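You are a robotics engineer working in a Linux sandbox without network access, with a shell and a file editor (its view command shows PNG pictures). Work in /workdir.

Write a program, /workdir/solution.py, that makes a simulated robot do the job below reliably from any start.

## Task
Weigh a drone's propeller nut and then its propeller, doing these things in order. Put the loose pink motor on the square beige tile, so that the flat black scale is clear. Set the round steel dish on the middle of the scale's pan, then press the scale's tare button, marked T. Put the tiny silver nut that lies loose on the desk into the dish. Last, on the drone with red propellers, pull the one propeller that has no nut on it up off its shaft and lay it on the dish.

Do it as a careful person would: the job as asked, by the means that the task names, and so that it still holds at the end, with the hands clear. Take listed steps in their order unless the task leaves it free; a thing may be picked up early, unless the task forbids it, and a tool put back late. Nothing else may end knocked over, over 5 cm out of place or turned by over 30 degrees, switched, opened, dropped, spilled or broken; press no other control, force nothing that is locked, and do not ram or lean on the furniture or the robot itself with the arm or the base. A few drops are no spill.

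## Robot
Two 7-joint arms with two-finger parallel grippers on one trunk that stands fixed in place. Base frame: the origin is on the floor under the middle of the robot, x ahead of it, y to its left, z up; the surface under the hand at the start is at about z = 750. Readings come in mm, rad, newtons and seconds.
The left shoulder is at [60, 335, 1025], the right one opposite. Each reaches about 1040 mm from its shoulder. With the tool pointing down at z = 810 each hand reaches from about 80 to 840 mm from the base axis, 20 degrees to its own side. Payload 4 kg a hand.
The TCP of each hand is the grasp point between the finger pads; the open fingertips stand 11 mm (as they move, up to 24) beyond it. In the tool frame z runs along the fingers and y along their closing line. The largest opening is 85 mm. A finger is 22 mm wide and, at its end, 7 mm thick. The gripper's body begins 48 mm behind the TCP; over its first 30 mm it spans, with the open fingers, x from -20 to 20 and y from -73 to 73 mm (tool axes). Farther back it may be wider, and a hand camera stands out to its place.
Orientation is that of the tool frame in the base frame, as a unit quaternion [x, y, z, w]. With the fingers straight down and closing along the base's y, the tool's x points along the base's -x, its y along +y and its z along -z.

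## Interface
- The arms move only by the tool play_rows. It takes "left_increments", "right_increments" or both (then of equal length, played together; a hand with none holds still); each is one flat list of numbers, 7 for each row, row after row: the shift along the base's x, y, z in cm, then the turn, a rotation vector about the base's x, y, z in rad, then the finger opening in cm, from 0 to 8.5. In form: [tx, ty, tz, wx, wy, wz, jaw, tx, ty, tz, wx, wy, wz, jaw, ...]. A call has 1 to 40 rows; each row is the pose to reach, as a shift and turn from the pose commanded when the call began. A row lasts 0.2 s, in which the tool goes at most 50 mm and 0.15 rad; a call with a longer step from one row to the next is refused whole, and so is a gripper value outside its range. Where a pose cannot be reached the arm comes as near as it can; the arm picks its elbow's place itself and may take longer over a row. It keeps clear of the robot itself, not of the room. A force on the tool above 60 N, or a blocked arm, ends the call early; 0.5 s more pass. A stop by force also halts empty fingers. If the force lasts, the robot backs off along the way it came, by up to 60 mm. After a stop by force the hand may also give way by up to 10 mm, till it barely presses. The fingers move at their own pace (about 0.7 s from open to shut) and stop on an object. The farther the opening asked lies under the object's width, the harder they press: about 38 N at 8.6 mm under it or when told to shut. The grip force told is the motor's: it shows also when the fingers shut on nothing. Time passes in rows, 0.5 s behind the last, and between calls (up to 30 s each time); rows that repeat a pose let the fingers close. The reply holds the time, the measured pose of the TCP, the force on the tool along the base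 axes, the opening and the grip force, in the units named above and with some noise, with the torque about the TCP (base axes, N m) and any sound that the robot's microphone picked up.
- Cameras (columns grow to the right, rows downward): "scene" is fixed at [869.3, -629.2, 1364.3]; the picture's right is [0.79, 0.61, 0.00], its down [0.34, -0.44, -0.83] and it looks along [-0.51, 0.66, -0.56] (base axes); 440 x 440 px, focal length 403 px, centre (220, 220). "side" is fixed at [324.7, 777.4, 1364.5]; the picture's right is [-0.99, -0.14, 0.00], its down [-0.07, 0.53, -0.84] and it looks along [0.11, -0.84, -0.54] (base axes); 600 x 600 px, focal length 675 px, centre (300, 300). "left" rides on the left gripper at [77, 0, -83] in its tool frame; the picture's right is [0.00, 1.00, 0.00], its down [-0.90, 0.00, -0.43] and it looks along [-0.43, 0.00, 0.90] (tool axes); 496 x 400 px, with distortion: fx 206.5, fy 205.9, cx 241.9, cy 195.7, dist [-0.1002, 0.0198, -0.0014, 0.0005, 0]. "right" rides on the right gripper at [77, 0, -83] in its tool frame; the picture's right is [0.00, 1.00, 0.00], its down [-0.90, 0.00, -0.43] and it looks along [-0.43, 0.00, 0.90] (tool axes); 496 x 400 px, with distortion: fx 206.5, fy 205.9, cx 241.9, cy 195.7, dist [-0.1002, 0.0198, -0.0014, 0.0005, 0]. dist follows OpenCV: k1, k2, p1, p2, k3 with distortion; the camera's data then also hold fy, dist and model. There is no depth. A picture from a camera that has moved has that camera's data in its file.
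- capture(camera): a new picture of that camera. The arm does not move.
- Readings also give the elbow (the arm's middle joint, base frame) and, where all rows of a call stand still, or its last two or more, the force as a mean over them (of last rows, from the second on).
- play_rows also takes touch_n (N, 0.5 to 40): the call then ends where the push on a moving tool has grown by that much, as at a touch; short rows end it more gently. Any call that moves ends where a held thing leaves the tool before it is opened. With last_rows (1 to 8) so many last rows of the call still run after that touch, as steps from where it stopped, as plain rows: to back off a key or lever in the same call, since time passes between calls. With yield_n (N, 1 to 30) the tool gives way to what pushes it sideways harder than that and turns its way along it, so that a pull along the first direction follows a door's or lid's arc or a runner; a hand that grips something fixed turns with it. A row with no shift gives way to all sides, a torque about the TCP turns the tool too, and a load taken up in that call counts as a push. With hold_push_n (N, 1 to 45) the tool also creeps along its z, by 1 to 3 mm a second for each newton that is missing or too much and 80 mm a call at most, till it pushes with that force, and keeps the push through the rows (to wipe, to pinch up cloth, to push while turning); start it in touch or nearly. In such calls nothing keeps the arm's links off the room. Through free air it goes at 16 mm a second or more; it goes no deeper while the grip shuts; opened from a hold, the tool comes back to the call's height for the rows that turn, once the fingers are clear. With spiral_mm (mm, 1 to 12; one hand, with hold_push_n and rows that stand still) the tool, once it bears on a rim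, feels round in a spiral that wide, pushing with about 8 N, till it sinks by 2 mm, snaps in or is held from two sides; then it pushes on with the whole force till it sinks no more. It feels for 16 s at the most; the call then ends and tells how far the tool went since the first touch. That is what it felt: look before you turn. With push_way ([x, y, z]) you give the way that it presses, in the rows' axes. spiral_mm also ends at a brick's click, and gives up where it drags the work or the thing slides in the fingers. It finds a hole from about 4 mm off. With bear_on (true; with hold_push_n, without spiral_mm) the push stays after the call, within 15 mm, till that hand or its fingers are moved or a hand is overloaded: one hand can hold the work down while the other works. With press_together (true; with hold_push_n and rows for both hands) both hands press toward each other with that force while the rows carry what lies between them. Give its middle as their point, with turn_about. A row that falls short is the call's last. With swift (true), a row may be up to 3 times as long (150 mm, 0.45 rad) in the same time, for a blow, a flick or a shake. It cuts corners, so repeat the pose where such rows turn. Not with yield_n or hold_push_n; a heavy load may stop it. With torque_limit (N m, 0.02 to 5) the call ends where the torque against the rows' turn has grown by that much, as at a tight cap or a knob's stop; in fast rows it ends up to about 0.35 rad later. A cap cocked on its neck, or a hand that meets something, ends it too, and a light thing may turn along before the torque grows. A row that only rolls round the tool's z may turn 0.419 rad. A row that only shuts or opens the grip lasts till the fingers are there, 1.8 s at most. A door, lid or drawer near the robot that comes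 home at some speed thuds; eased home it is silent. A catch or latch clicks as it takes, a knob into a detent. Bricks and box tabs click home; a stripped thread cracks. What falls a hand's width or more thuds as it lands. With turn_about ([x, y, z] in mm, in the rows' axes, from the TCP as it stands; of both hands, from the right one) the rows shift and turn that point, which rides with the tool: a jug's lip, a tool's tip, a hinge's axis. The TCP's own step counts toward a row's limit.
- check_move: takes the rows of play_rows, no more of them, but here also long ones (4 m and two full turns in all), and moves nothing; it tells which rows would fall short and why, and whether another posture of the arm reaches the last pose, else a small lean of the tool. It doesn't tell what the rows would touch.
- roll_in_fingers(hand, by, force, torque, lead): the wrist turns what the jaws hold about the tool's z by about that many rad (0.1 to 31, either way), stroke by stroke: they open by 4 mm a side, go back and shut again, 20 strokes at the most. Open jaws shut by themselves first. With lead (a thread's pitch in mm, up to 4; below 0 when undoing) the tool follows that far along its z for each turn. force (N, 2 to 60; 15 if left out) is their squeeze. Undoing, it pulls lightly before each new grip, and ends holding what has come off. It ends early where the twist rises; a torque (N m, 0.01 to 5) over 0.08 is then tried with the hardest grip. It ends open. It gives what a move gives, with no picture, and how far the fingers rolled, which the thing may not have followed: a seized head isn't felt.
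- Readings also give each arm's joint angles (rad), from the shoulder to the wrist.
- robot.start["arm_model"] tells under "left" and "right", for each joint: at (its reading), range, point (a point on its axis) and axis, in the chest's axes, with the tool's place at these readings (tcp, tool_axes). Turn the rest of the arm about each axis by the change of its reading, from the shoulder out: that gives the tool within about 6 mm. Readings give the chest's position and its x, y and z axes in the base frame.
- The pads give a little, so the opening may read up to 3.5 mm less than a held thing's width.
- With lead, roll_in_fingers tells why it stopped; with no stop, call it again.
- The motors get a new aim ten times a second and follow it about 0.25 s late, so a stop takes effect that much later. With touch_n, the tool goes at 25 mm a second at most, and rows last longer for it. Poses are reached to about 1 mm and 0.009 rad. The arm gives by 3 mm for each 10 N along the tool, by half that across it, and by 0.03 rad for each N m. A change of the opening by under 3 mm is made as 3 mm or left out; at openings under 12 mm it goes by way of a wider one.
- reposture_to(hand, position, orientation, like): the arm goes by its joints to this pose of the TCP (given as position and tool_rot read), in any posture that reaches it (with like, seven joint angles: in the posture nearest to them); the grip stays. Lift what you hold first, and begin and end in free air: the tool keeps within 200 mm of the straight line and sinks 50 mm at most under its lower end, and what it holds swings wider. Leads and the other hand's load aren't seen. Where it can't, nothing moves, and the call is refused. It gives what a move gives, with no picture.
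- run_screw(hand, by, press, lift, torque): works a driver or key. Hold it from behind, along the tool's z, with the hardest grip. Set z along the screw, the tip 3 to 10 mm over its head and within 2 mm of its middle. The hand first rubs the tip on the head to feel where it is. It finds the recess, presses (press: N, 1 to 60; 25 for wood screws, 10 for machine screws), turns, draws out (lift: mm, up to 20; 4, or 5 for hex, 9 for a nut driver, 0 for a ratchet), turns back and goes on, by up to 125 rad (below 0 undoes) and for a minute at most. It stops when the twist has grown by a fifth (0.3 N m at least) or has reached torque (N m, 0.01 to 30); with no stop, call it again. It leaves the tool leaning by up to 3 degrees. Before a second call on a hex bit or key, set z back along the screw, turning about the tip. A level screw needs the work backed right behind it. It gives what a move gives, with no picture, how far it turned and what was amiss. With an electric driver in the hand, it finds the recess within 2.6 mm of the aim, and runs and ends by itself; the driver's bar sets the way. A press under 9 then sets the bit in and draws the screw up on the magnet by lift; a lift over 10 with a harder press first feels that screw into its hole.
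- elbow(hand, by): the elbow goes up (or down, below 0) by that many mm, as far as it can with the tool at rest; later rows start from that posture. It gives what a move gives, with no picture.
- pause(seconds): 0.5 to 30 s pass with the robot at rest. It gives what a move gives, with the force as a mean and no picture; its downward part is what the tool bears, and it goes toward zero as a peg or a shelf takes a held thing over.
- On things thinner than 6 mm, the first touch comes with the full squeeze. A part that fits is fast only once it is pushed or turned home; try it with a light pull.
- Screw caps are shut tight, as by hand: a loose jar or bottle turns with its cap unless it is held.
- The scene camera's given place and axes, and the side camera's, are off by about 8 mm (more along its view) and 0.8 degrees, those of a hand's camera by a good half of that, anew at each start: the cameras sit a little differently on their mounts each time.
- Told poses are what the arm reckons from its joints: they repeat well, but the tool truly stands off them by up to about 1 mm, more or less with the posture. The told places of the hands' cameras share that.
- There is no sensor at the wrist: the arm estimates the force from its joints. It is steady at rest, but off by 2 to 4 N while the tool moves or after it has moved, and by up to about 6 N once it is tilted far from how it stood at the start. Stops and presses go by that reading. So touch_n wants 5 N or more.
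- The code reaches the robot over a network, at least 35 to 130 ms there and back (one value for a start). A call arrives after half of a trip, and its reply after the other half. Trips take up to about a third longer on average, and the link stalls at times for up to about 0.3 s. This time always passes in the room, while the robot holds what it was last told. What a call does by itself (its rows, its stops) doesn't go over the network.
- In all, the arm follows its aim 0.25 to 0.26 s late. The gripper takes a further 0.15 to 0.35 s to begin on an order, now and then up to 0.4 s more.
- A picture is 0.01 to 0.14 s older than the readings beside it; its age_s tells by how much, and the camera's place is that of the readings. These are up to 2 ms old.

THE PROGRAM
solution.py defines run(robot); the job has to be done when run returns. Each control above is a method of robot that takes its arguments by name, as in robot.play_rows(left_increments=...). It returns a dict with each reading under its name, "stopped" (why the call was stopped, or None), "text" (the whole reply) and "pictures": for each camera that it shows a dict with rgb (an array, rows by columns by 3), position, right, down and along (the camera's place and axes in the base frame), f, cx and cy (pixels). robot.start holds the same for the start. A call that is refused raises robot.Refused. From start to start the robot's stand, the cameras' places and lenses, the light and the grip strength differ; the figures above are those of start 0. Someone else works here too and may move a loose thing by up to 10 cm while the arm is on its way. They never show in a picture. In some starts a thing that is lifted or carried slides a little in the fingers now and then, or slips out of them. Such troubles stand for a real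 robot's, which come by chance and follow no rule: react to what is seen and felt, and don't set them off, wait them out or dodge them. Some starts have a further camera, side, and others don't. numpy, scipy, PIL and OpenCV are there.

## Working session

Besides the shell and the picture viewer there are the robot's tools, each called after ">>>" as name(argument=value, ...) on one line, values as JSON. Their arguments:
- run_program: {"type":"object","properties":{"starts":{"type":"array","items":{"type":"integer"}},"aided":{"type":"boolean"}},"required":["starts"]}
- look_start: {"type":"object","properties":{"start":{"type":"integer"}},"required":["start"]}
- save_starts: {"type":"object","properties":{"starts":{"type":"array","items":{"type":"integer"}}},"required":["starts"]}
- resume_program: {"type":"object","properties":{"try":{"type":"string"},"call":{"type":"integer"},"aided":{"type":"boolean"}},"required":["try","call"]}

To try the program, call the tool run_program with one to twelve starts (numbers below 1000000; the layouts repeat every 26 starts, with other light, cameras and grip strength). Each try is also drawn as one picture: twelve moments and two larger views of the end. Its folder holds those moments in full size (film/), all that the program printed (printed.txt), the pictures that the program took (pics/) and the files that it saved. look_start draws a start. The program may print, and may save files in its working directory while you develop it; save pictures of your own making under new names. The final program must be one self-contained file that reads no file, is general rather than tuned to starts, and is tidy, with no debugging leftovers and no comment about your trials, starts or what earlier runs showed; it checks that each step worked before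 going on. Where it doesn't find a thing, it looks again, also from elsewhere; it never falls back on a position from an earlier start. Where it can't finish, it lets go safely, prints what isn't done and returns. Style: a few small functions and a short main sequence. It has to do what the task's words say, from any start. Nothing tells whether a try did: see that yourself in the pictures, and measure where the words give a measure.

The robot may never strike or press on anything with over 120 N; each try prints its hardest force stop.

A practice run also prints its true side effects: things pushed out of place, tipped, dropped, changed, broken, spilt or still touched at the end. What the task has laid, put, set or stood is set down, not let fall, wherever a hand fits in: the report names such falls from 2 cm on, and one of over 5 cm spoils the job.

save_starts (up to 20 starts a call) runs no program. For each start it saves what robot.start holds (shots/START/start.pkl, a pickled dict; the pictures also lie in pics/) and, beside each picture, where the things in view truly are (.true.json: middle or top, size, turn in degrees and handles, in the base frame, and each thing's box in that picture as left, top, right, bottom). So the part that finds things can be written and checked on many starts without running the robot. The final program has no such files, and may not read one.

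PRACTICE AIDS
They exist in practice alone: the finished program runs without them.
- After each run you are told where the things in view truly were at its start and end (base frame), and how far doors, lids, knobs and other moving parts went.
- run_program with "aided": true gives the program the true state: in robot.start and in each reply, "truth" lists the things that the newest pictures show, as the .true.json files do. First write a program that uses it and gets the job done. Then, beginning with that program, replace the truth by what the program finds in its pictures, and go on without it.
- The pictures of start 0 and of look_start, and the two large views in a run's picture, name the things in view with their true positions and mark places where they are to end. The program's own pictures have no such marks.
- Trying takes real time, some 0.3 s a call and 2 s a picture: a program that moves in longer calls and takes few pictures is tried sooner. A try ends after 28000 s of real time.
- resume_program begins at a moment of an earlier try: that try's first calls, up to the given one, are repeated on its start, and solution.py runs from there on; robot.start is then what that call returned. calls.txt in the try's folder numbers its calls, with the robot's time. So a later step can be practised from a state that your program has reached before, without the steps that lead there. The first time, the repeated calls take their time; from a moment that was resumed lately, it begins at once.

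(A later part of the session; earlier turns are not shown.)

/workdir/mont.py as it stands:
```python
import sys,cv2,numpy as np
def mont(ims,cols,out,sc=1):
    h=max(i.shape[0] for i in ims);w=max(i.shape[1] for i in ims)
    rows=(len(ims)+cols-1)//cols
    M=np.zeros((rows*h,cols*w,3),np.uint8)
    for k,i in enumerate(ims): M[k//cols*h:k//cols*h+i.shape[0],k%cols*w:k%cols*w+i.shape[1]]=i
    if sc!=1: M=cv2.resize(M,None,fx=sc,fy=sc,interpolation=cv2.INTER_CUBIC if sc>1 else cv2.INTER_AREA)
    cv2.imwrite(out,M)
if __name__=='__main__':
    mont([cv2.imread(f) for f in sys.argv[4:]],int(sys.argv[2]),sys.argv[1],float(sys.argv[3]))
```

View /workdir/v/a.png

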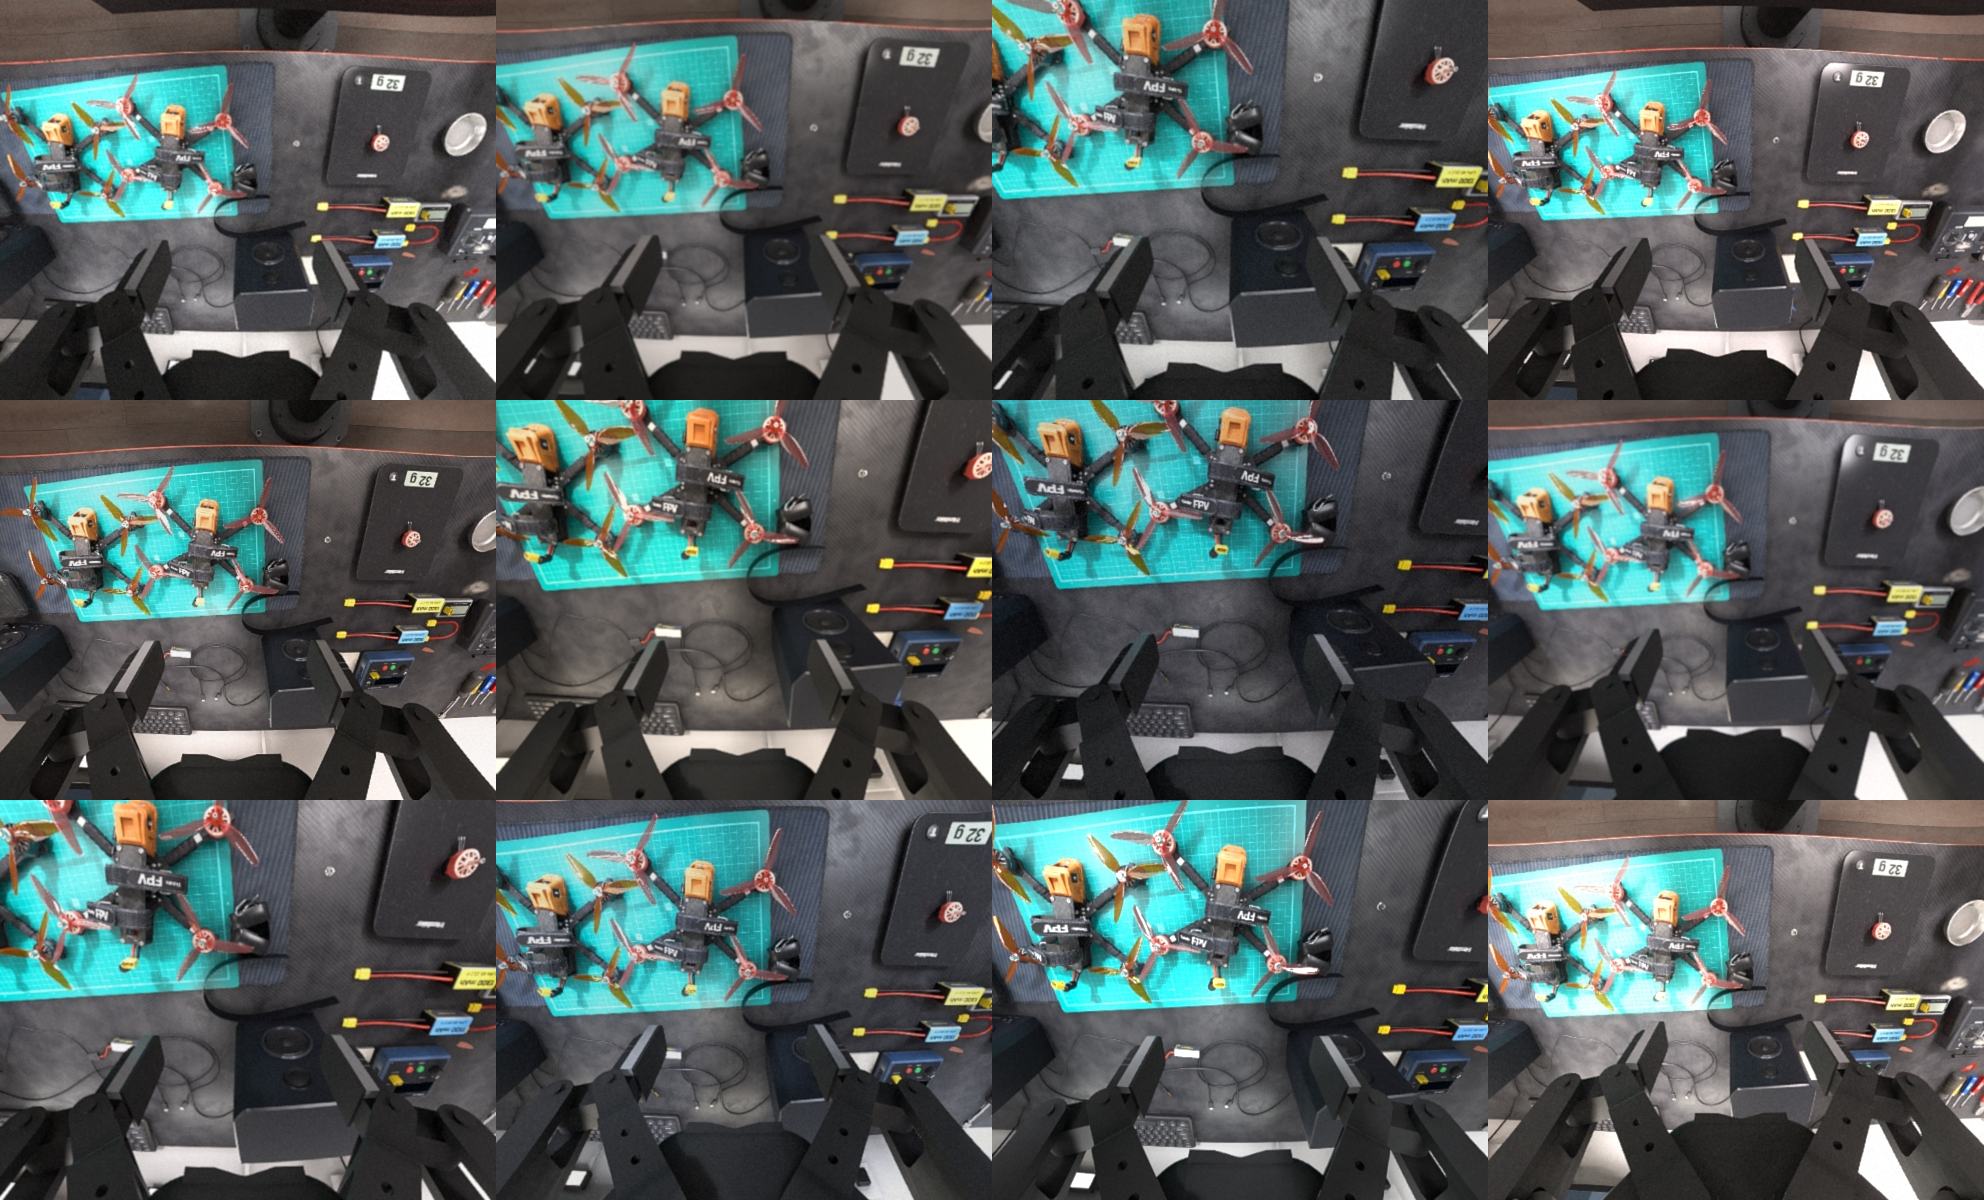

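View /workdir/v/b.png

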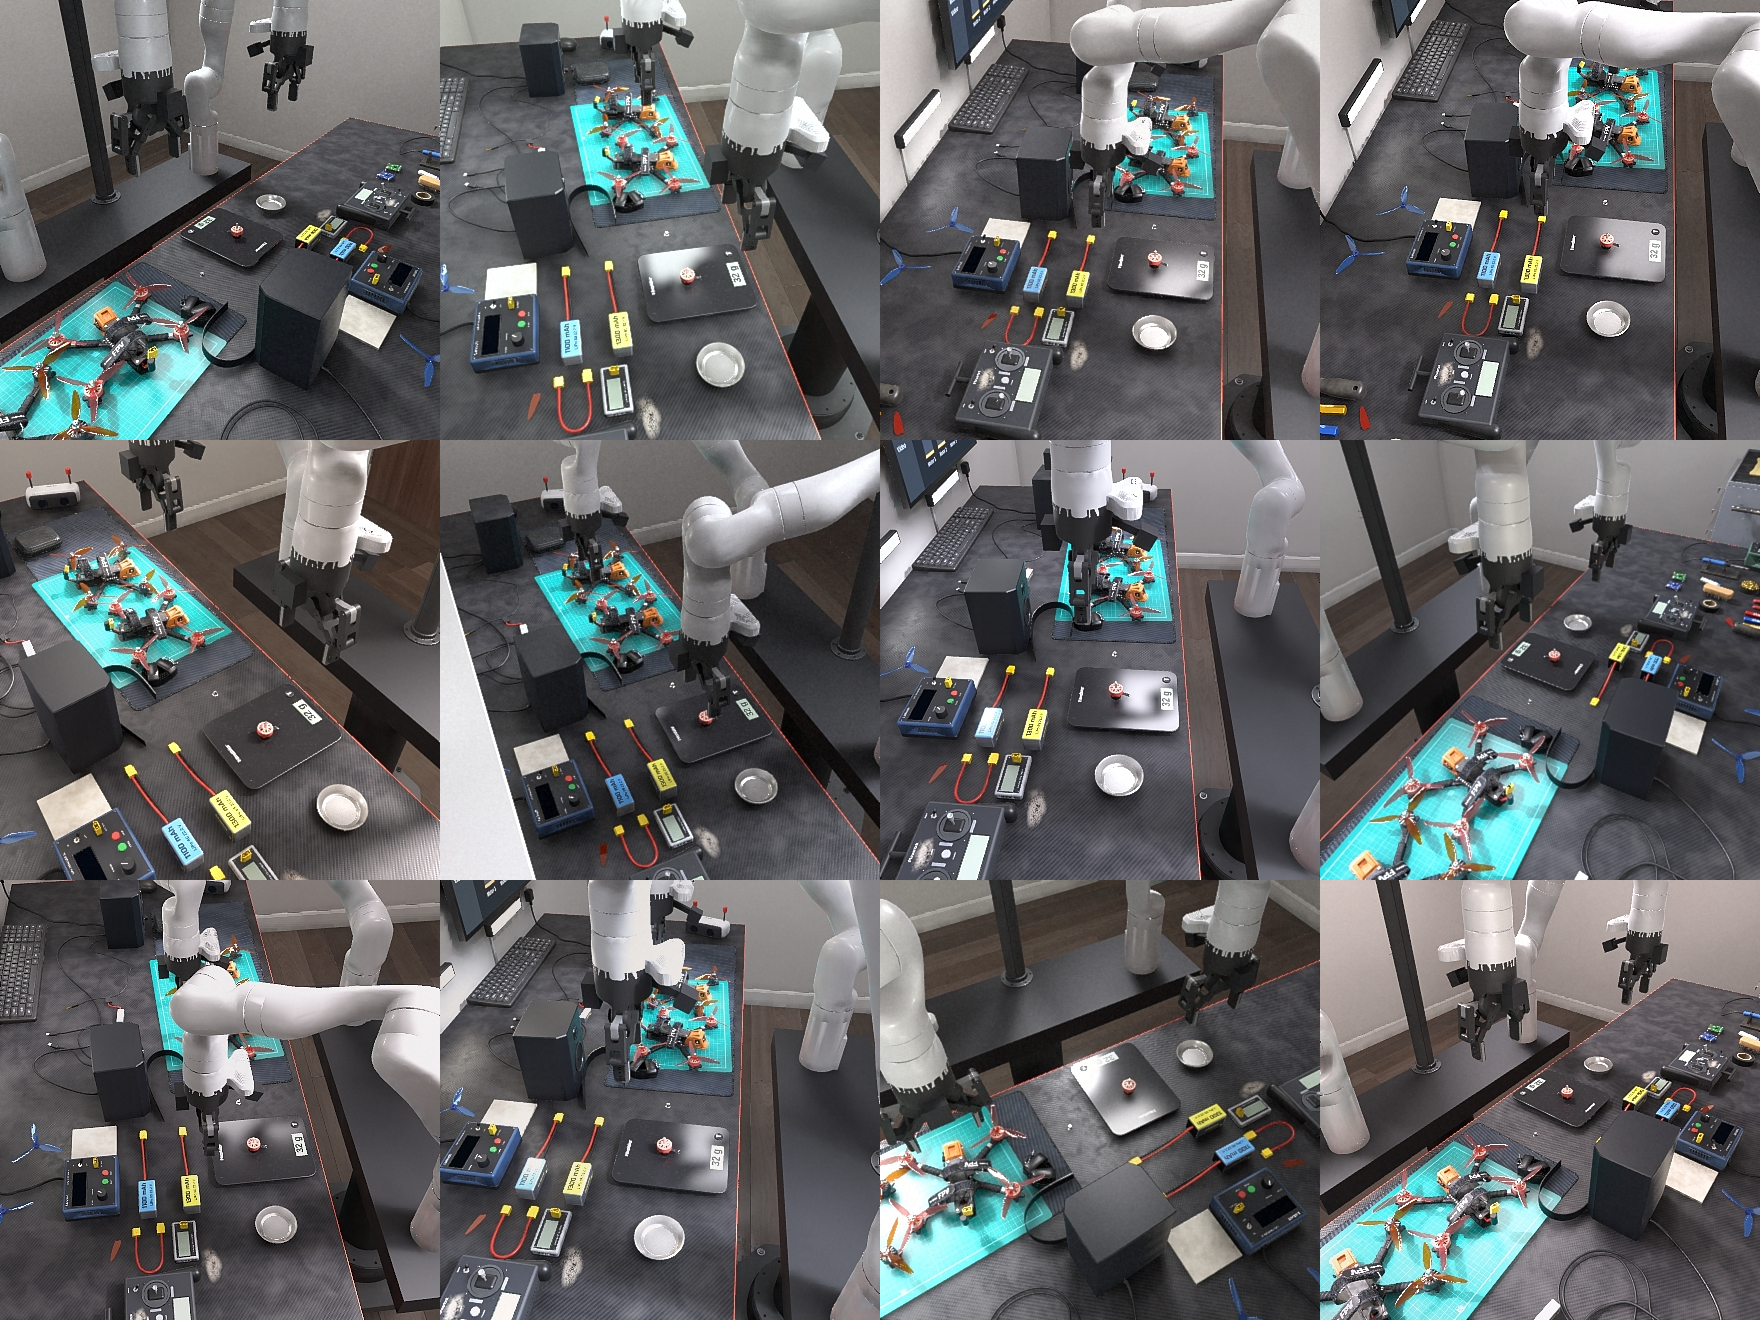

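View /workdir/v/c.png

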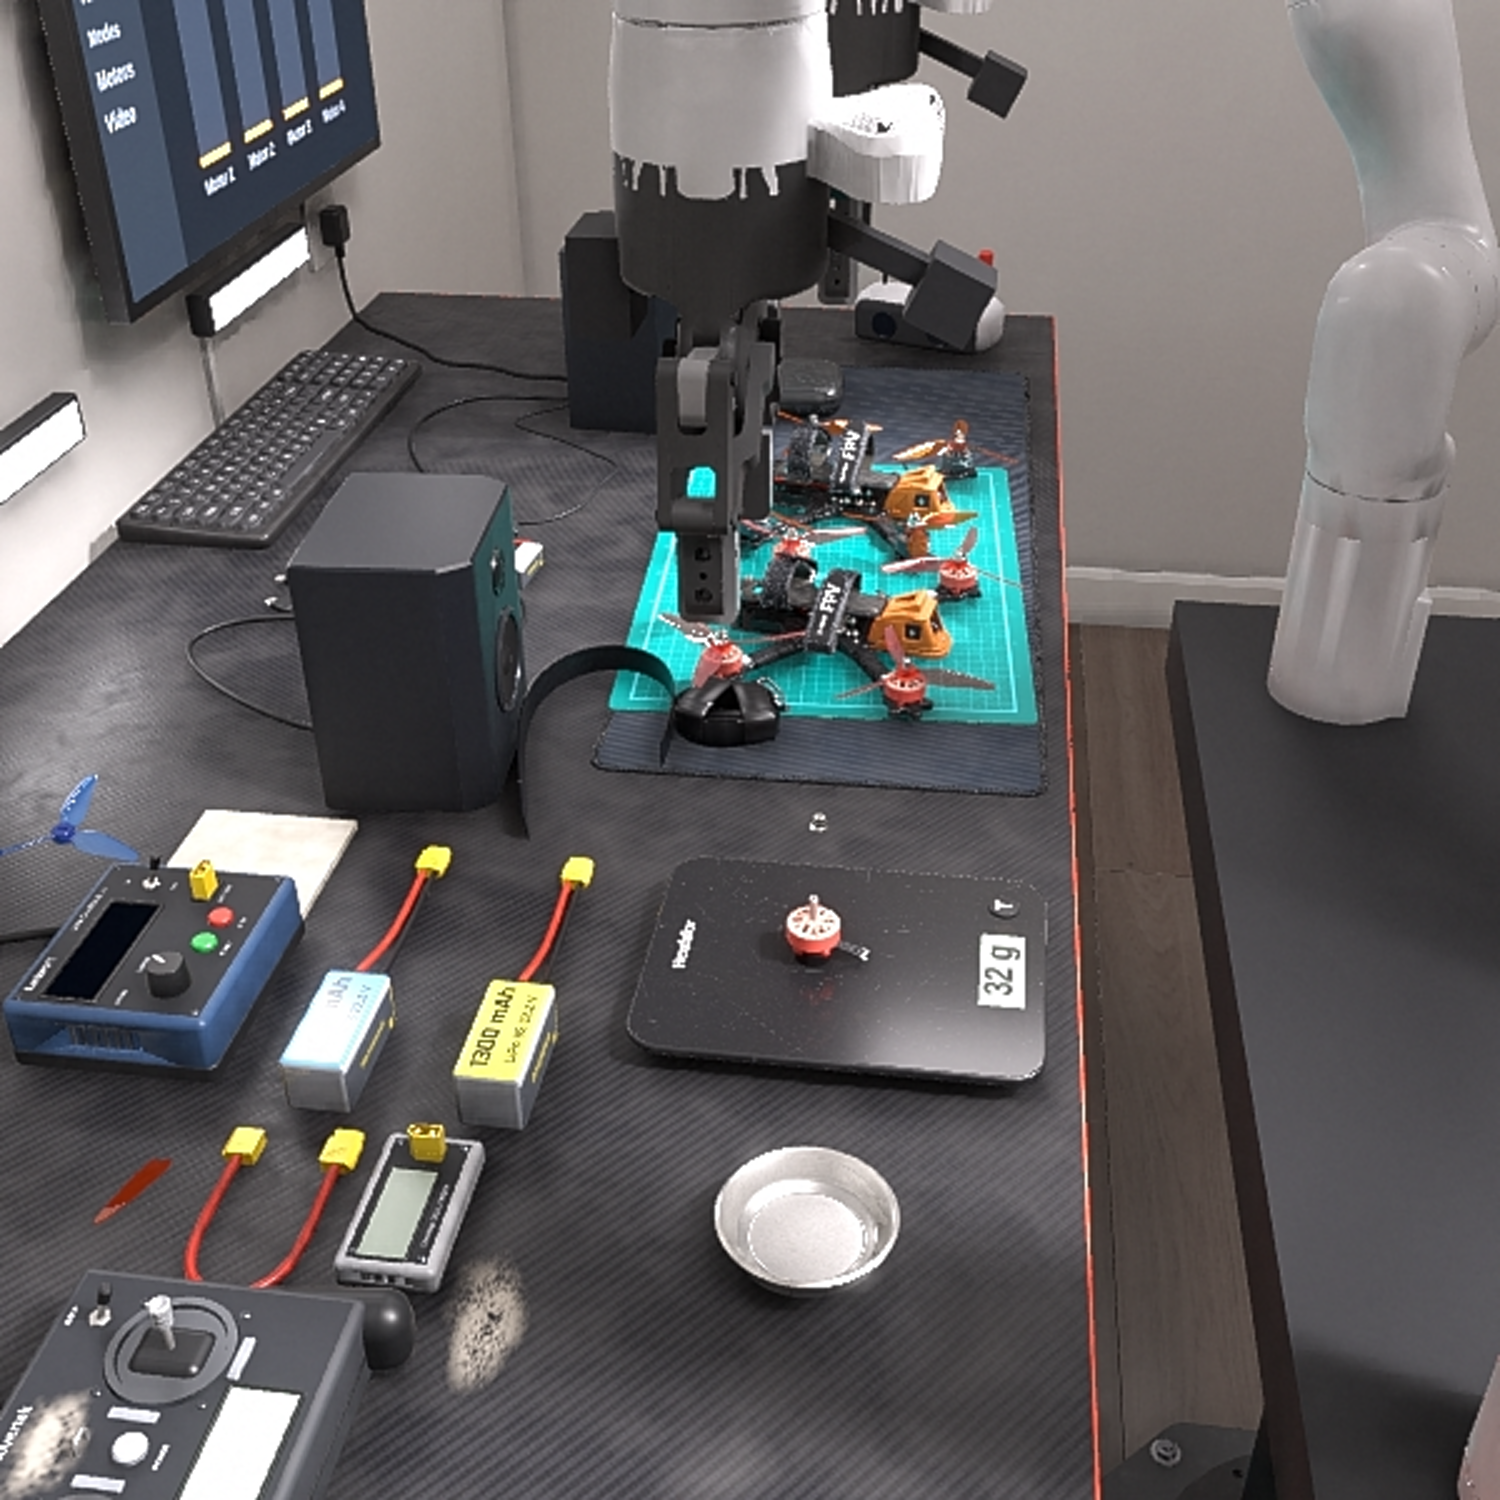

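```bash
cd /workdir; cat > t1.py <<'E'
import pickle,numpy as np
from scipy.spatial.transform import Rotation as Ro
np.set_printoptions(precision=2,suppress=True,linewidth=200)
for s in range(30):
    st=pickle.load(open(f'shots/{s}/start.pkl','rb'))
    o=[]
    for h in ('left','right'):
        R=Ro.from_quat(st[h+'_tool_rot']).as_matrix();p=np.array(st[h+'_position']);P=st['pictures'][h]
        o+=[R.T@(P['position']-p),R.T@P['along'],round(R[0,1],2)]
    print(s,*o,P['f'],P['cx'],np.array(st['left_joint angles']),np.array(st['right_joint angles']))
E
python3 t1.py; python3 mont.py v/a.png 3 1 shots/{0,1,2,9,10,11}/pics/000_left.png
```

```text
0 [ 77.1   1.8 -83.5] [-0.43  0.    0.9 ] 0.0 [ 75.24  -0.29 -82.15] [-0.43  0.    0.9 ] -0.0 206.5 241.9 [-0.03  0.22 -0.52  1.52  0.11  1.43  2.65] [-0.56  0.37 -1.27  1.57  0.36  1.46  2.42]
1 [ 75.9  -1.5 -83.2] [-0.43 -0.    0.9 ] 0.0 [ 78.54  -0.01 -82.26] [-0.43  0.    0.9 ] 0.0 206.5 241.9 [-0.1   0.24 -0.61  1.54  0.14  1.41  2.62] [-0.47  0.56 -1.15  1.44  0.51  1.46  2.46]
2 [ 77.7   1.5 -83.5] [-0.43  0.    0.9 ] 0.0 [ 75.6  -0.3 -82.2] [-0.43  0.    0.9 ] 0.0 206.5 241.9 [-0.33  0.5  -0.87  1.51  0.39  1.31  2.55] [-0.13  0.57 -0.79  1.41  0.41  1.32  2.46]
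3 [ 76.13   1.3  -83.55] [-0.43  0.    0.9 ] 0.0 [ 76.3  -1.4 -82.2] [-0.43  0.    0.9 ] 0.0 206.5 241.9 [-0.13  0.48 -0.71  1.35  0.31  1.42  2.58] [-0.43  0.32 -1.06  1.54  0.28  1.45  2.49]
4 [ 75.6    0.28 -83.3 ] [-0.43  0.    0.9 ] 0.0 [ 77.4   -1.47 -82.6 ] [-0.43  0.    0.9 ] 0.0 206.5 241.9 [ 0.03  0.41 -0.73  1.4   0.27  1.44  2.39] [-0.68  0.55 -1.36  1.45  0.54  1.56  2.49]
5 [ 77.4    1.83 -83.5 ] [-0.43  0.    0.9 ] 0.0 [ 75.2  -0.5 -82.1] [-0.43  0.    0.9 ] 0.0 206.5 241.9 [-0.09  0.35 -0.42  1.51  0.14  1.31  2.8 ] [-0.34  0.6  -0.93  1.4   0.48  1.38  2.55]
6 [ 75.73  -0.75 -83.65] [-0.43 -0.    0.9 ] 0.0 [ 78.14  -0.4  -82.16] [-0.43 -0.    0.9 ] 0.0 206.5 241.9 [ 0.07  0.32 -0.54  1.47  0.16  1.4   2.53] [-0.65  0.68 -1.18  1.43  0.63  1.45  2.62]
7 [ 76.8   1.2 -83.3] [-0.43  0.    0.9 ] 0.0 [ 76.03  -0.69 -82.35] [-0.43  0.    0.9 ] 0.0 206.5 241.9 [-0.19  0.53 -0.76  1.5   0.38  1.25  2.52] [-0.3   0.49 -0.92  1.36  0.38  1.47  2.55]
8 [ 78.9   -0.23 -83.7 ] [-0.43 -0.    0.9 ] 0.0 [ 76.4   1.7 -82.1] [-0.43  0.    0.9 ] 0.0 206.5 241.9 [-0.26  0.58 -0.9   1.5   0.46  1.28  2.45] [-0.09  0.59 -0.73  1.45  0.4   1.26  2.47]
9 [ 76.17  -1.8  -83.45] [-0.43 -0.    0.9 ] 0.0 [ 78.14   0.24 -82.06] [-0.43 -0.    0.9 ] 0.0 206.5 241.9 [ 0.12  0.35 -0.53  1.45  0.18  1.39  2.48] [-0.71  0.7  -1.47  1.63  0.7   1.46  2.32]
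10 [ 78.8    1.54 -82.8 ] [-0.43  0.    0.9 ] 0.0 [ 75.3  -0.7 -82.4] [-0.43  0.    0.9 ] 0.0 206.5 241.9 [-0.04  0.52 -0.61  1.4   0.3   1.31  2.56] [-0.56  0.61 -0.99  1.43  0.52  1.37  2.69]
11 [ 78.   -0.8 -83.2] [-0.43 -0.    0.9 ] 0.0 [ 77.59   1.41 -82.1 ] [-0.43 -0.    0.9 ] -0.0 206.5 241.9 [-0.3   0.38 -0.68  1.55  0.25  1.3   2.73] [-0.17  0.32 -0.79  1.54  0.23  1.38  2.51]
12 [ 75.7  -1.1 -83.2] [-0.43 -0.    0.9 ] 0.0 [ 78.3   -0.46 -82.1 ] [-0.43  0.    0.9 ] 0.0 206.5 241.9 [-0.15  0.46 -0.62  1.51  0.28  1.26  2.63] [-0.77  0.66 -1.5   1.6   0.66  1.51  2.38]
13 [ 77.7   1.8 -83.6] [-0.43  0.    0.9 ] 0.0 [ 75.24  -0.35 -82.15] [-0.43  0.    0.9 ] 0.0 206.5 241.9 [-0.07  0.33 -0.71  1.47  0.21  1.42  2.49] [-0.49  0.52 -1.11  1.46  0.47  1.45  2.51]
14 [ 77.63   0.9  -83.76] [-0.43  0.    0.9 ] 0.0 [ 75.3   0.2 -82.2] [-0.43 -0.    0.9 ] 0.0 206.5 241.9 [-0.35  0.63 -0.79  1.37  0.45  1.32  2.69] [-0.    0.54 -0.64  1.3   0.31  1.41  2.52]
15 [ 77.8    1.43 -83.5 ] [-0.43 -0.    0.9 ] 0.0 [ 75.24   0.05 -82.25] [-0.43 -0.    0.9 ] 0.0 206.5 241.9 [-0.22  0.48 -0.81  1.36  0.34  1.44  2.57] [-0.72  0.55 -1.4   1.47  0.54  1.57  2.5 ]
16 [ 78.4  -0.7 -83.3] [-0.43  0.    0.9 ] 0.0 [ 76.3   1.6 -82.1] [-0.43  0.    0.9 ] 0.0 206.5 241.9 [-0.03  0.56 -0.69  1.31  0.35  1.39  2.5 ] [-0.57  0.58 -1.26  1.5   0.55  1.46  2.44]
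17 [ 75.07  -1.   -83.15] [-0.43 -0.    0.9 ] 0.0 [ 78.56  -1.04 -82.15] [-0.43 -0.    0.9 ] 0.0 206.5 241.9 [-0.25  0.41 -0.68  1.51  0.27  1.32  2.68] [-0.11  0.61 -0.78  1.44  0.43  1.27  2.44]
18 [ 75.9   -1.35 -83.7 ] [-0.43 -0.    0.9 ] 0.0 [ 79.04   0.01 -81.96] [-0.43 -0.    0.9 ] 0.0 206.5 241.9 [ 0.23  0.37 -0.44  1.36  0.15  1.45  2.48] [-0.38  0.58 -1.08  1.44  0.51  1.43  2.44]
19 [ 77.9    0.71 -83.1 ] [-0.43 -0.    0.9 ] 0.0 [ 75.6    0.45 -82.1 ] [-0.43 -0.    0.9 ] -0.0 206.5 241.9 [-0.3   0.64 -0.86  1.42  0.49  1.3   2.55] [-0.47  0.46 -0.96  1.57  0.39  1.31  2.61]
20 [ 75.6  -0.6 -83.5] [-0.43 -0.    0.9 ] 0.0 [ 78.2  -0.5 -82. ] [-0.43  0.    0.9 ] 0.0 206.5 241.9 [-0.19  0.4  -0.56  1.57  0.22  1.23  2.73] [-0.21  0.55 -0.89  1.36  0.42  1.42  2.48]
21 [ 77.94   1.32 -83.66] [-0.43 -0.    0.9 ] 0.0 [ 75.    0.2 -82. ] [-0.43 -0.    0.9 ] 0.0 206.5 241.9 [ 0.04  0.59 -0.67  1.27  0.36  1.4   2.46] [-0.35  0.55 -0.97  1.51  0.46  1.33  2.48]
22 [ 77.33   1.42 -83.45] [-0.43 -0.    0.9 ] -0.0 [ 75.5  -0.6 -82.4] [-0.43  0.    0.9 ] 0.0 206.5 241.9 [-0.5   0.55 -0.97  1.36  0.45  1.46  2.69] [-0.08  0.33 -0.73  1.45  0.22  1.44  2.48]
23 [ 77.3   1.8 -83.5] [-0.43 -0.    0.9 ] 0.0 [ 75.13  -0.55 -82.35] [-0.43  0.    0.9 ] 0.0 206.5 241.9 [-0.29  0.47 -0.8   1.49  0.34  1.32  2.6 ] [-0.74  0.69 -1.49  1.63  0.69  1.48  2.34]
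24 [ 75.2   -0.75 -83.4 ] [-0.43 -0.    0.9 ] -0.0 [ 78.2  -0.6 -82.4] [-0.43 -0.    0.9 ] 0.0 206.5 241.9 [-0.06  0.47 -0.55  1.45  0.25  1.29  2.62] [ 0.06  0.39 -0.63  1.49  0.23  1.34  2.43]
25 [ 78.77   0.47 -83.54] [-0.43 -0.    0.9 ] 0.0 [ 75.64   1.   -82.15] [-0.43  0.    0.9 ] 0.0 206.5 241.9 [-0.53  0.49 -1.04  1.58  0.43  1.33  2.57] [-0.28  0.56 -0.88  1.52  0.44  1.27  2.48]
26 [ 75.2   1.3 -83.5] [-0.43 -0.    0.9 ] 0.0 [ 76.6   -1.95 -81.8 ] [-0.43  0.    0.9 ] 0.0 206.5 241.9 [-0.34  0.32 -0.99  1.53  0.27  1.43  2.48] [-0.55  0.58 -1.28  1.44  0.55  1.53  2.44]
27 [ 75.    -0.42 -83.7 ] [-0.43  0.    0.9 ] 0.0 [ 78.   -1.6 -82.2] [-0.43  0.    0.9 ] 0.0 206.5 241.9 [ 0.04  0.42 -0.72  1.43  0.28  1.4   2.37] [-0.69  0.59 -1.4   1.49  0.58  1.54  2.45]
28 [ 78.73  -0.4  -83.96] [-0.43 -0.    0.9 ] 0.0 [ 76.87   1.92 -81.3 ] [-0.43 -0.    0.9 ] -0.0 206.5 241.9 [-0.2   0.52 -0.74  1.51  0.36  1.25  2.55] [-0.45  0.56 -1.18  1.41  0.52  1.5   2.45]
29 [ 76.5    1.35 -83.4 ] [-0.43  0.    0.9 ] 0.0 [ 75.93  -1.19 -82.45] [-0.43 -0.    0.9 ] 0.0 206.5 241.9 [ 0.04  0.58 -0.65  1.25  0.34  1.42  2.48] [-0.65  0.67 -1.41  1.57  0.66  1.47  2.35]
```

View /workdir/v/a.png

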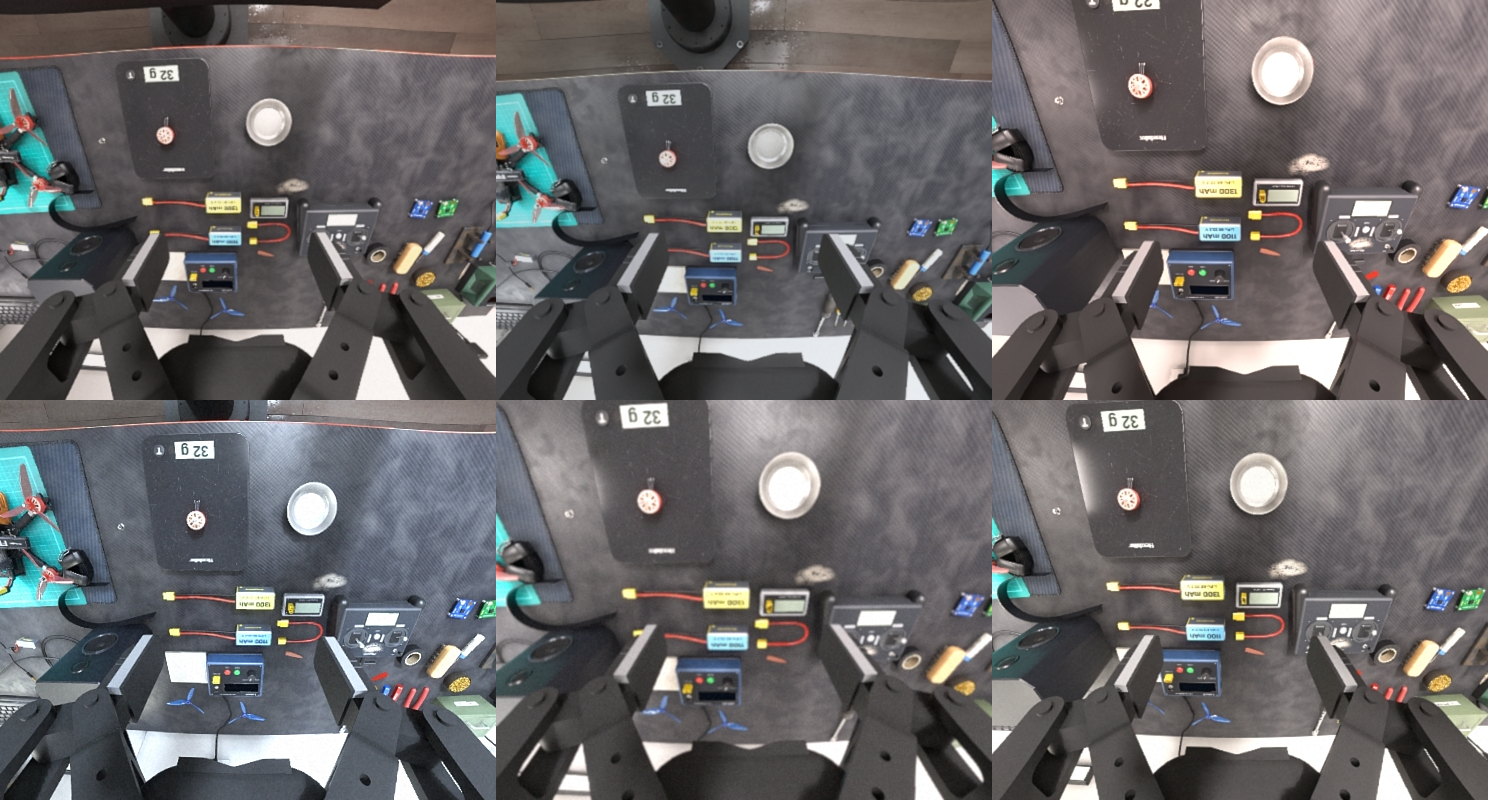

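```bash
cd /workdir; cat > base.py <<'E'
import pickle
import numpy as np, cv2
from scipy.spatial.transform import Rotation as Rot
np.set_printoptions(precision=2, suppress=True, linewidth=200)
DOWN = np.diag([-1.0, 1.0, -1.0])
LOG=[]
def attitude(yaw=0.0, pitch=0.0, roll=0.0):
    """pitch>0: fingers lean to the camera's side, camera looks more straight down"""
    return Rot.from_euler('ZYX', [yaw, pitch, roll], degrees=True).as_matrix() @ DOWN
class Hand:
    def __init__(s, robot, name):
        s.robot, s.name = robot, name; s.jaw=85.; s.read(robot.start)
    def read(s, r):
        s.r=r
        s.pos=np.array(r[s.name+'_position']); s.rot=Rot.from_quat(r[s.name+'_tool_rot']).as_matrix()
        s.width=r[s.name+'_grip_width']; s.force=np.array(r[s.name+'_wrist_force'])
        return r
    def move(s, pos=None, rot=None, jaw=None, step=40., hold=0, **kw):
        pos=s.pos if pos is None else np.array(pos,float); rot=s.rot if rot is None else rot
        if jaw is not None: s.jaw=jaw
        d=pos-s.pos; w=Rot.from_matrix(rot@s.rot.T).as_rotvec()
        n=int(min(40-hold,max(1,np.ceil(np.linalg.norm(d)/step),np.ceil(np.linalg.norm(w)/.13))))
        rows=[[*(d*k/n/10),*(w*k/n),s.jaw/10] for k in list(range(1,n+1))+[n]*hold]
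        r=s.read(s.robot.play_rows(**{s.name+'_increments':[float(v) for row in rows for v in row]},**kw))
        print(s.name,'t',r['time_s'],'to',pos,'err',s.pos-pos,'rot err',np.degrees(Rot.from_matrix(rot@s.rot.T).as_rotvec()),'w',s.width,r[s.name+'_finger_force'],'F',s.force,r['stopped'],np.array(r[s.name+'_joint angles']),list(r['pictures']))
        return r
    def look(s,tag='',cam=None):
        r=s.read(s.robot.capture(camera=cam or s.name)); LOG.append((tag,s.name,r)); return r
    def view(s,target,dist,yaw=0,pitch=25,roll=0,tag=''):
        R=attitude(yaw,pitch,roll)
        along=R@np.array([-.43,0,.903]); up=R@np.array([.903,0,.43])
        d=along+0.2*up; d/=np.linalg.norm(d)
        s.move(np.array(target)-d*dist-R@np.array([77,0,-83.]),R,hold=1)
        return s.look(tag)
def truth(r):
    T={}
    for t in r['truth']:
        T.setdefault(t['name'],t)
    return T
def save():
    pickle.dump(LOG,open('log.pkl','wb'))
E
cat base.py > solution.py; cat >> solution.py <<'E'
def run(robot):
    print(type(robot.start['truth']), str(robot.start['truth'])[:300])
    L,R=Hand(robot,'left'),Hand(robot,'right')
    try:
        R.move([400,-420,1080])
        print(R.r['text'])
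        for yaw,p in ((0,25),(0,0),(45,10),(90,25),(135,10),(180,25),(180,45)):
            L.view([480,130,760],340,yaw,p,tag='cal')
        print(L.r['text'])
        L.view([750,-10,760],340,155,30,tag='tile')
        L.view([398,50,790],200,155,25,tag='motor')
        L.view([398,50,790],160,90,0,tag='motor')
        L.view([380,240,760],180,90,0,tag='dish')
        L.view([380,240,760],180,0,25,tag='dish')
        L.view([380,50,768],240,0,15,tag='scale')
        L.view([294,-5,768],160,0,15,tag='tare')
        L.move([400,400,1080],attitude())
        for yaw,p in ((0,25),(0,0),(-45,10),(-90,25),(-135,10),(-180,25),(-180,45),(-90,0)):
            R.view([430,-300,760],340,yaw,p,tag='cal')
        R.view([410,-100,755],150,0,0,tag='nut')
        R.view([365,-241,790],250,0,15,tag='prop')
        R.view([365,-241,790],150,0,15,tag='prop')
        R.move([365,-241,822],attitude(),hold=1);R.look('prop')
        R.look('side','side')
        R.view([497,-263,790],200,0,15,tag='prop2')
        R.view([497,-263,790],150,0,0,tag='prop2')
        R.move([420,-100,950],attitude())
        for j in (85,50,20,0):
            R.move(jaw=j,hold=2);R.look('jaw')
    finally:
        save()
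E
```

```text
(no output)
```

>>> run_program(starts=[0], aided=true)

```text
start 0: the program crashed; ended at 5 s after 3 calls; force stops 0; side effects: none; picture: runs/003_start0/film.png
truly, at the start (base frame, mm): spare 2306 motor middle [390.0, 50.0, 774.0], turned -90.0 degrees; ceramic charging tile top [750.0, -10.0, 756.0], turned -90.0 degrees; parts dish middle [380.0, 240.0, 762.0], turned -90.0 degrees; kitchen scale pan top [398.0, 50.0, 768.0], turned -90.0 degrees; kitchen scale tare button middle [294.0, -5.0, 769.0], slid to -0.0 (shut 0.0, open 2.0); propeller nut middle [410.0, -100.0, 754.0], turned -90.0 degrees; nut dish top [380.0, 240.0, 757.0], turned -90.0 degrees; red drone nose starboard motor middle [365.0, -241.0, 776.0], turned to 0.0 degrees (shut 0.0, open 360.0); red nose starboard propeller middle [358.0, -250.0, 786.0], turned -90.0 degrees; red drone nose strap tab middle [426.0, -303.0, 796.0], turned to -0.0 degrees (shut 0.0, open 70.0); propeller nut middle [497.0, -263.0, 794.0], turned -90.0 degrees; red tail starboard propeller middle [494.0, -251.0, 786.0], turned -90.0 degrees; red drone nose battery strap middle [422.0, -328.0, 790.0], slid to -0.0 (shut -3.0, open 3.0); tied strap bundle middle [481.0, -203.0, 770.0], turned -88.0 degrees; red drone tail starboard motor middle [497.0, -263.0, 776.0], turned to -0.3 degrees (shut 0.0, open 360.0); red drone power socket middle [515.0, -351.0, 807.0], turned to 8.0 degrees (shut -15.0, open 45.0)
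truly, at the end (base frame, mm): spare 2306 motor middle [390.0, 50.0, 774.0], turned -90.0 degrees; ceramic charging tile top [750.0, -10.0, 756.0], turned -90.0 degrees; parts dish middle [380.0, 240.0, 762.0], turned -90.0 degrees; kitchen scale pan top [398.0, 50.0, 768.0], turned -90.0 degrees; kitchen scale tare button middle [294.0, -5.0, 769.0], slid to -0.0 (shut 0.0, open 2.0); propeller nut middle [410.0, -100.0, 754.0], turned -90.0 degrees; nut dish top [380.0, 240.0, 757.0], turned -90.0 degrees; red drone nose starboard motor middle [365.0, -241.0, 776.0], turned to 0.0 degrees (shut 0.0, open 360.0); yellow battery middle [545.0, 150.0, 768.0], turned -90.0 degrees; blue battery middle [635.0, 150.0, 766.0], turned -90.0 degrees; charger mode dial middle [724.0, 148.0, 800.0], turned to 30.0 degrees (shut -30.0, open 30.0); yellow battery red lead middle [551.0, 49.0, 762.0]; charger start button middle [719.0, 115.0, 794.0], slid to -0.0 (shut 0.0, open 2.0); charger stop button middle [719.0, 93.0, 794.0], slid to -0.0 (shut 0.0, open 2.0); yellow battery black lead middle [543.0, 49.0, 758.0]; blue battery red lead middle [641.0, 49.0, 761.0]
truly, parts that move: kitchen scale tare button slides from 0 (shut) to 2 (open) mm: -0 at the start, -0 to -0 on the way, -0 at the end; red drone nose starboard motor turns from 0 (shut) to 360 (open) degrees: 0 at the start, 0 to 0 on the way, 0 at the end; red drone nose strap tab turns from 0 (shut) to 70 (open) degrees: -0 at the start, -0 to -0 on the way, -0 at the end; red drone nose battery strap slides from -3 (shut) to 3 (open) mm: -0 at the start, -0 to -0 on the way, -0 at the end; red drone tail starboard motor turns from 0 (shut) to 360 (open) degrees: -0.3 at the start, -0.3 to -0.3 on the way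, -0.3 at the end; red drone power socket turns from -15 (shut) to 45 (open) degrees: 8 at the start, 8 to 8 on the way, 8 at the end; red drone tail strap tab turns from 0 (shut) to 70 (open) degrees: -0 at the start, -0 to -0 on the way, -0 at the end; red drone tail battery strap slides from -3 (shut) to 3 (open) mm: -0 at the start, -0 to -0 on the way, -0 at the end
<class 'list'> [{'name': 'spare 2306 motor', 'centre': [390.0, 50.0, 774.0], 'size': [22.0, 39.0, 12.0], 'yaw': -90.0, 'tilt': 0, 'foot_top_z': [768.0, 780.0]}, {'name': 'ceramic charging tile', 'top': [750.0, -10.0, 756.0], 'size': [100.0, 100.0], 'yaw': -90.0}, {'name': 'parts dish', 'centre': [380.0, 240.0, 762
right t 2.5 to [ 400. -420. 1080.] err [0.6 0.7 0. ] rot err [0.11 0.   0.  ] w 85.1 0.1 F [ 1.1 -0.6 -1.2] None [-1.29  0.52 -1.6   1.62  0.52  1.55  2.81] []
time_s: 2.5
left_position: [420.7, 185.6, 1081.5]
left_tool_rot: [0.0, 1.0, 0.0, 0.0]
left_wrist_force: [-0.4, -0.3, 0.9]
left_torque: [0.0, -0.18, 0.0]
left_grip_width: 85.1
left_finger_force: 0.0
left_joint angles: [-0.033, 0.223, -0.522, 1.522, 0.112, 1.426, 2.648]
left_elbow: [150.2, 338.8, 1435.9]
right_position: [400.6, -419.3, 1080.0]
right_tool_rot: [-0.001, 1.0, 0.0, 0.001]
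right_wrist_force: [1.1, -0.6, -1.2]
right_torque: [0.08, 0.05, -0.16]
right_grip_width: 85.1
right_finger_force: 0.1
right_joint angles: [-1.288, 0.518, -1.604, 1.616, 0.518, 1.546, 2.808]
right_elbow: [105.0, -527.7, 1394.1]
right joints allow a turn about the tool's z of: [6.283, -0.698]
chest position: [-0.1, -0.1, 1024.7]
chest axes: [[1.0, 0.0, 0.0], [0.0, 1.0, 0.0], [0.0, 0.0, 1.0]]
left t 4.9 to [578.69 130.   986.16] err [-3.99  1.    0.74] rot err [ 0.2   0.65 -0.16] w 85.1 0.0 F [ 0.1 -0.9 -0.6] None [ 0.25  1.03 -0.23  0.47  0.03  2.04  2.74] []
Traceback (most recent call last):
  File "solution.py", line 49, in run
    L.view([480,130,760],340,yaw,p,tag='cal')
    ~~~~~~^^^^^^^^^^^^^^^^^^^^^^^^^^^^^^^^^^^
  File "solution.py", line 34, in view
    return s.look(tag)
           ~~~~~~^^^^^
  File "solution.py", line 28, in look
    r=s.read(s.robot.capture(camera=cam or s.name)); LOG.append((tag,s.name,r)); return r
  File "solution.py", line 15, in read
    s.pos=np.array(r[s.name+'_position']); s.rot=Rot.from_quat(r[s.name+'_tool_rot']).as_matrix()
                   ~^^^^^^^^^^^^^^^^^^^^
KeyError: 'left_position'
```

```bash
cd /workdir; sed -i "s/r=s.read(s.robot.capture(camera=cam or s.name)); LOG.append((tag,s.name,r)); return r/r=s.robot.capture(camera=cam or s.name); LOG.append((tag,s.name,r,s.r)); return r/" base.py solution.py; sed -i 's/L.view(\[480,130,760\]/L.view([440,130,760]/' solution.py; ls -R runs/003_start0; cat runs/003_start0/calls.txt | cut -c1-300
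```

```text
runs/003_start0:
calls.txt
film
film.png
log.pkl
pics
printed.txt
solution.py

runs/003_start0/film:
00_0s.png
01_0s.png
02_0s.png
03_0s.png
04_0s.png
05_0s.png
06_5s.png
07_5s.png
08_5s.png
09_5s.png
10_5s.png
11_5s.png

runs/003_start0/pics:
000_left.json
000_left.png
000_right.json
000_right.png
000_scene.json
000_scene.png
000_side.json
000_side.png
003_left.json
003_left.png
1 2.5 s play_rows
2 4.9 s play_rows
3 5.0 s capture
```

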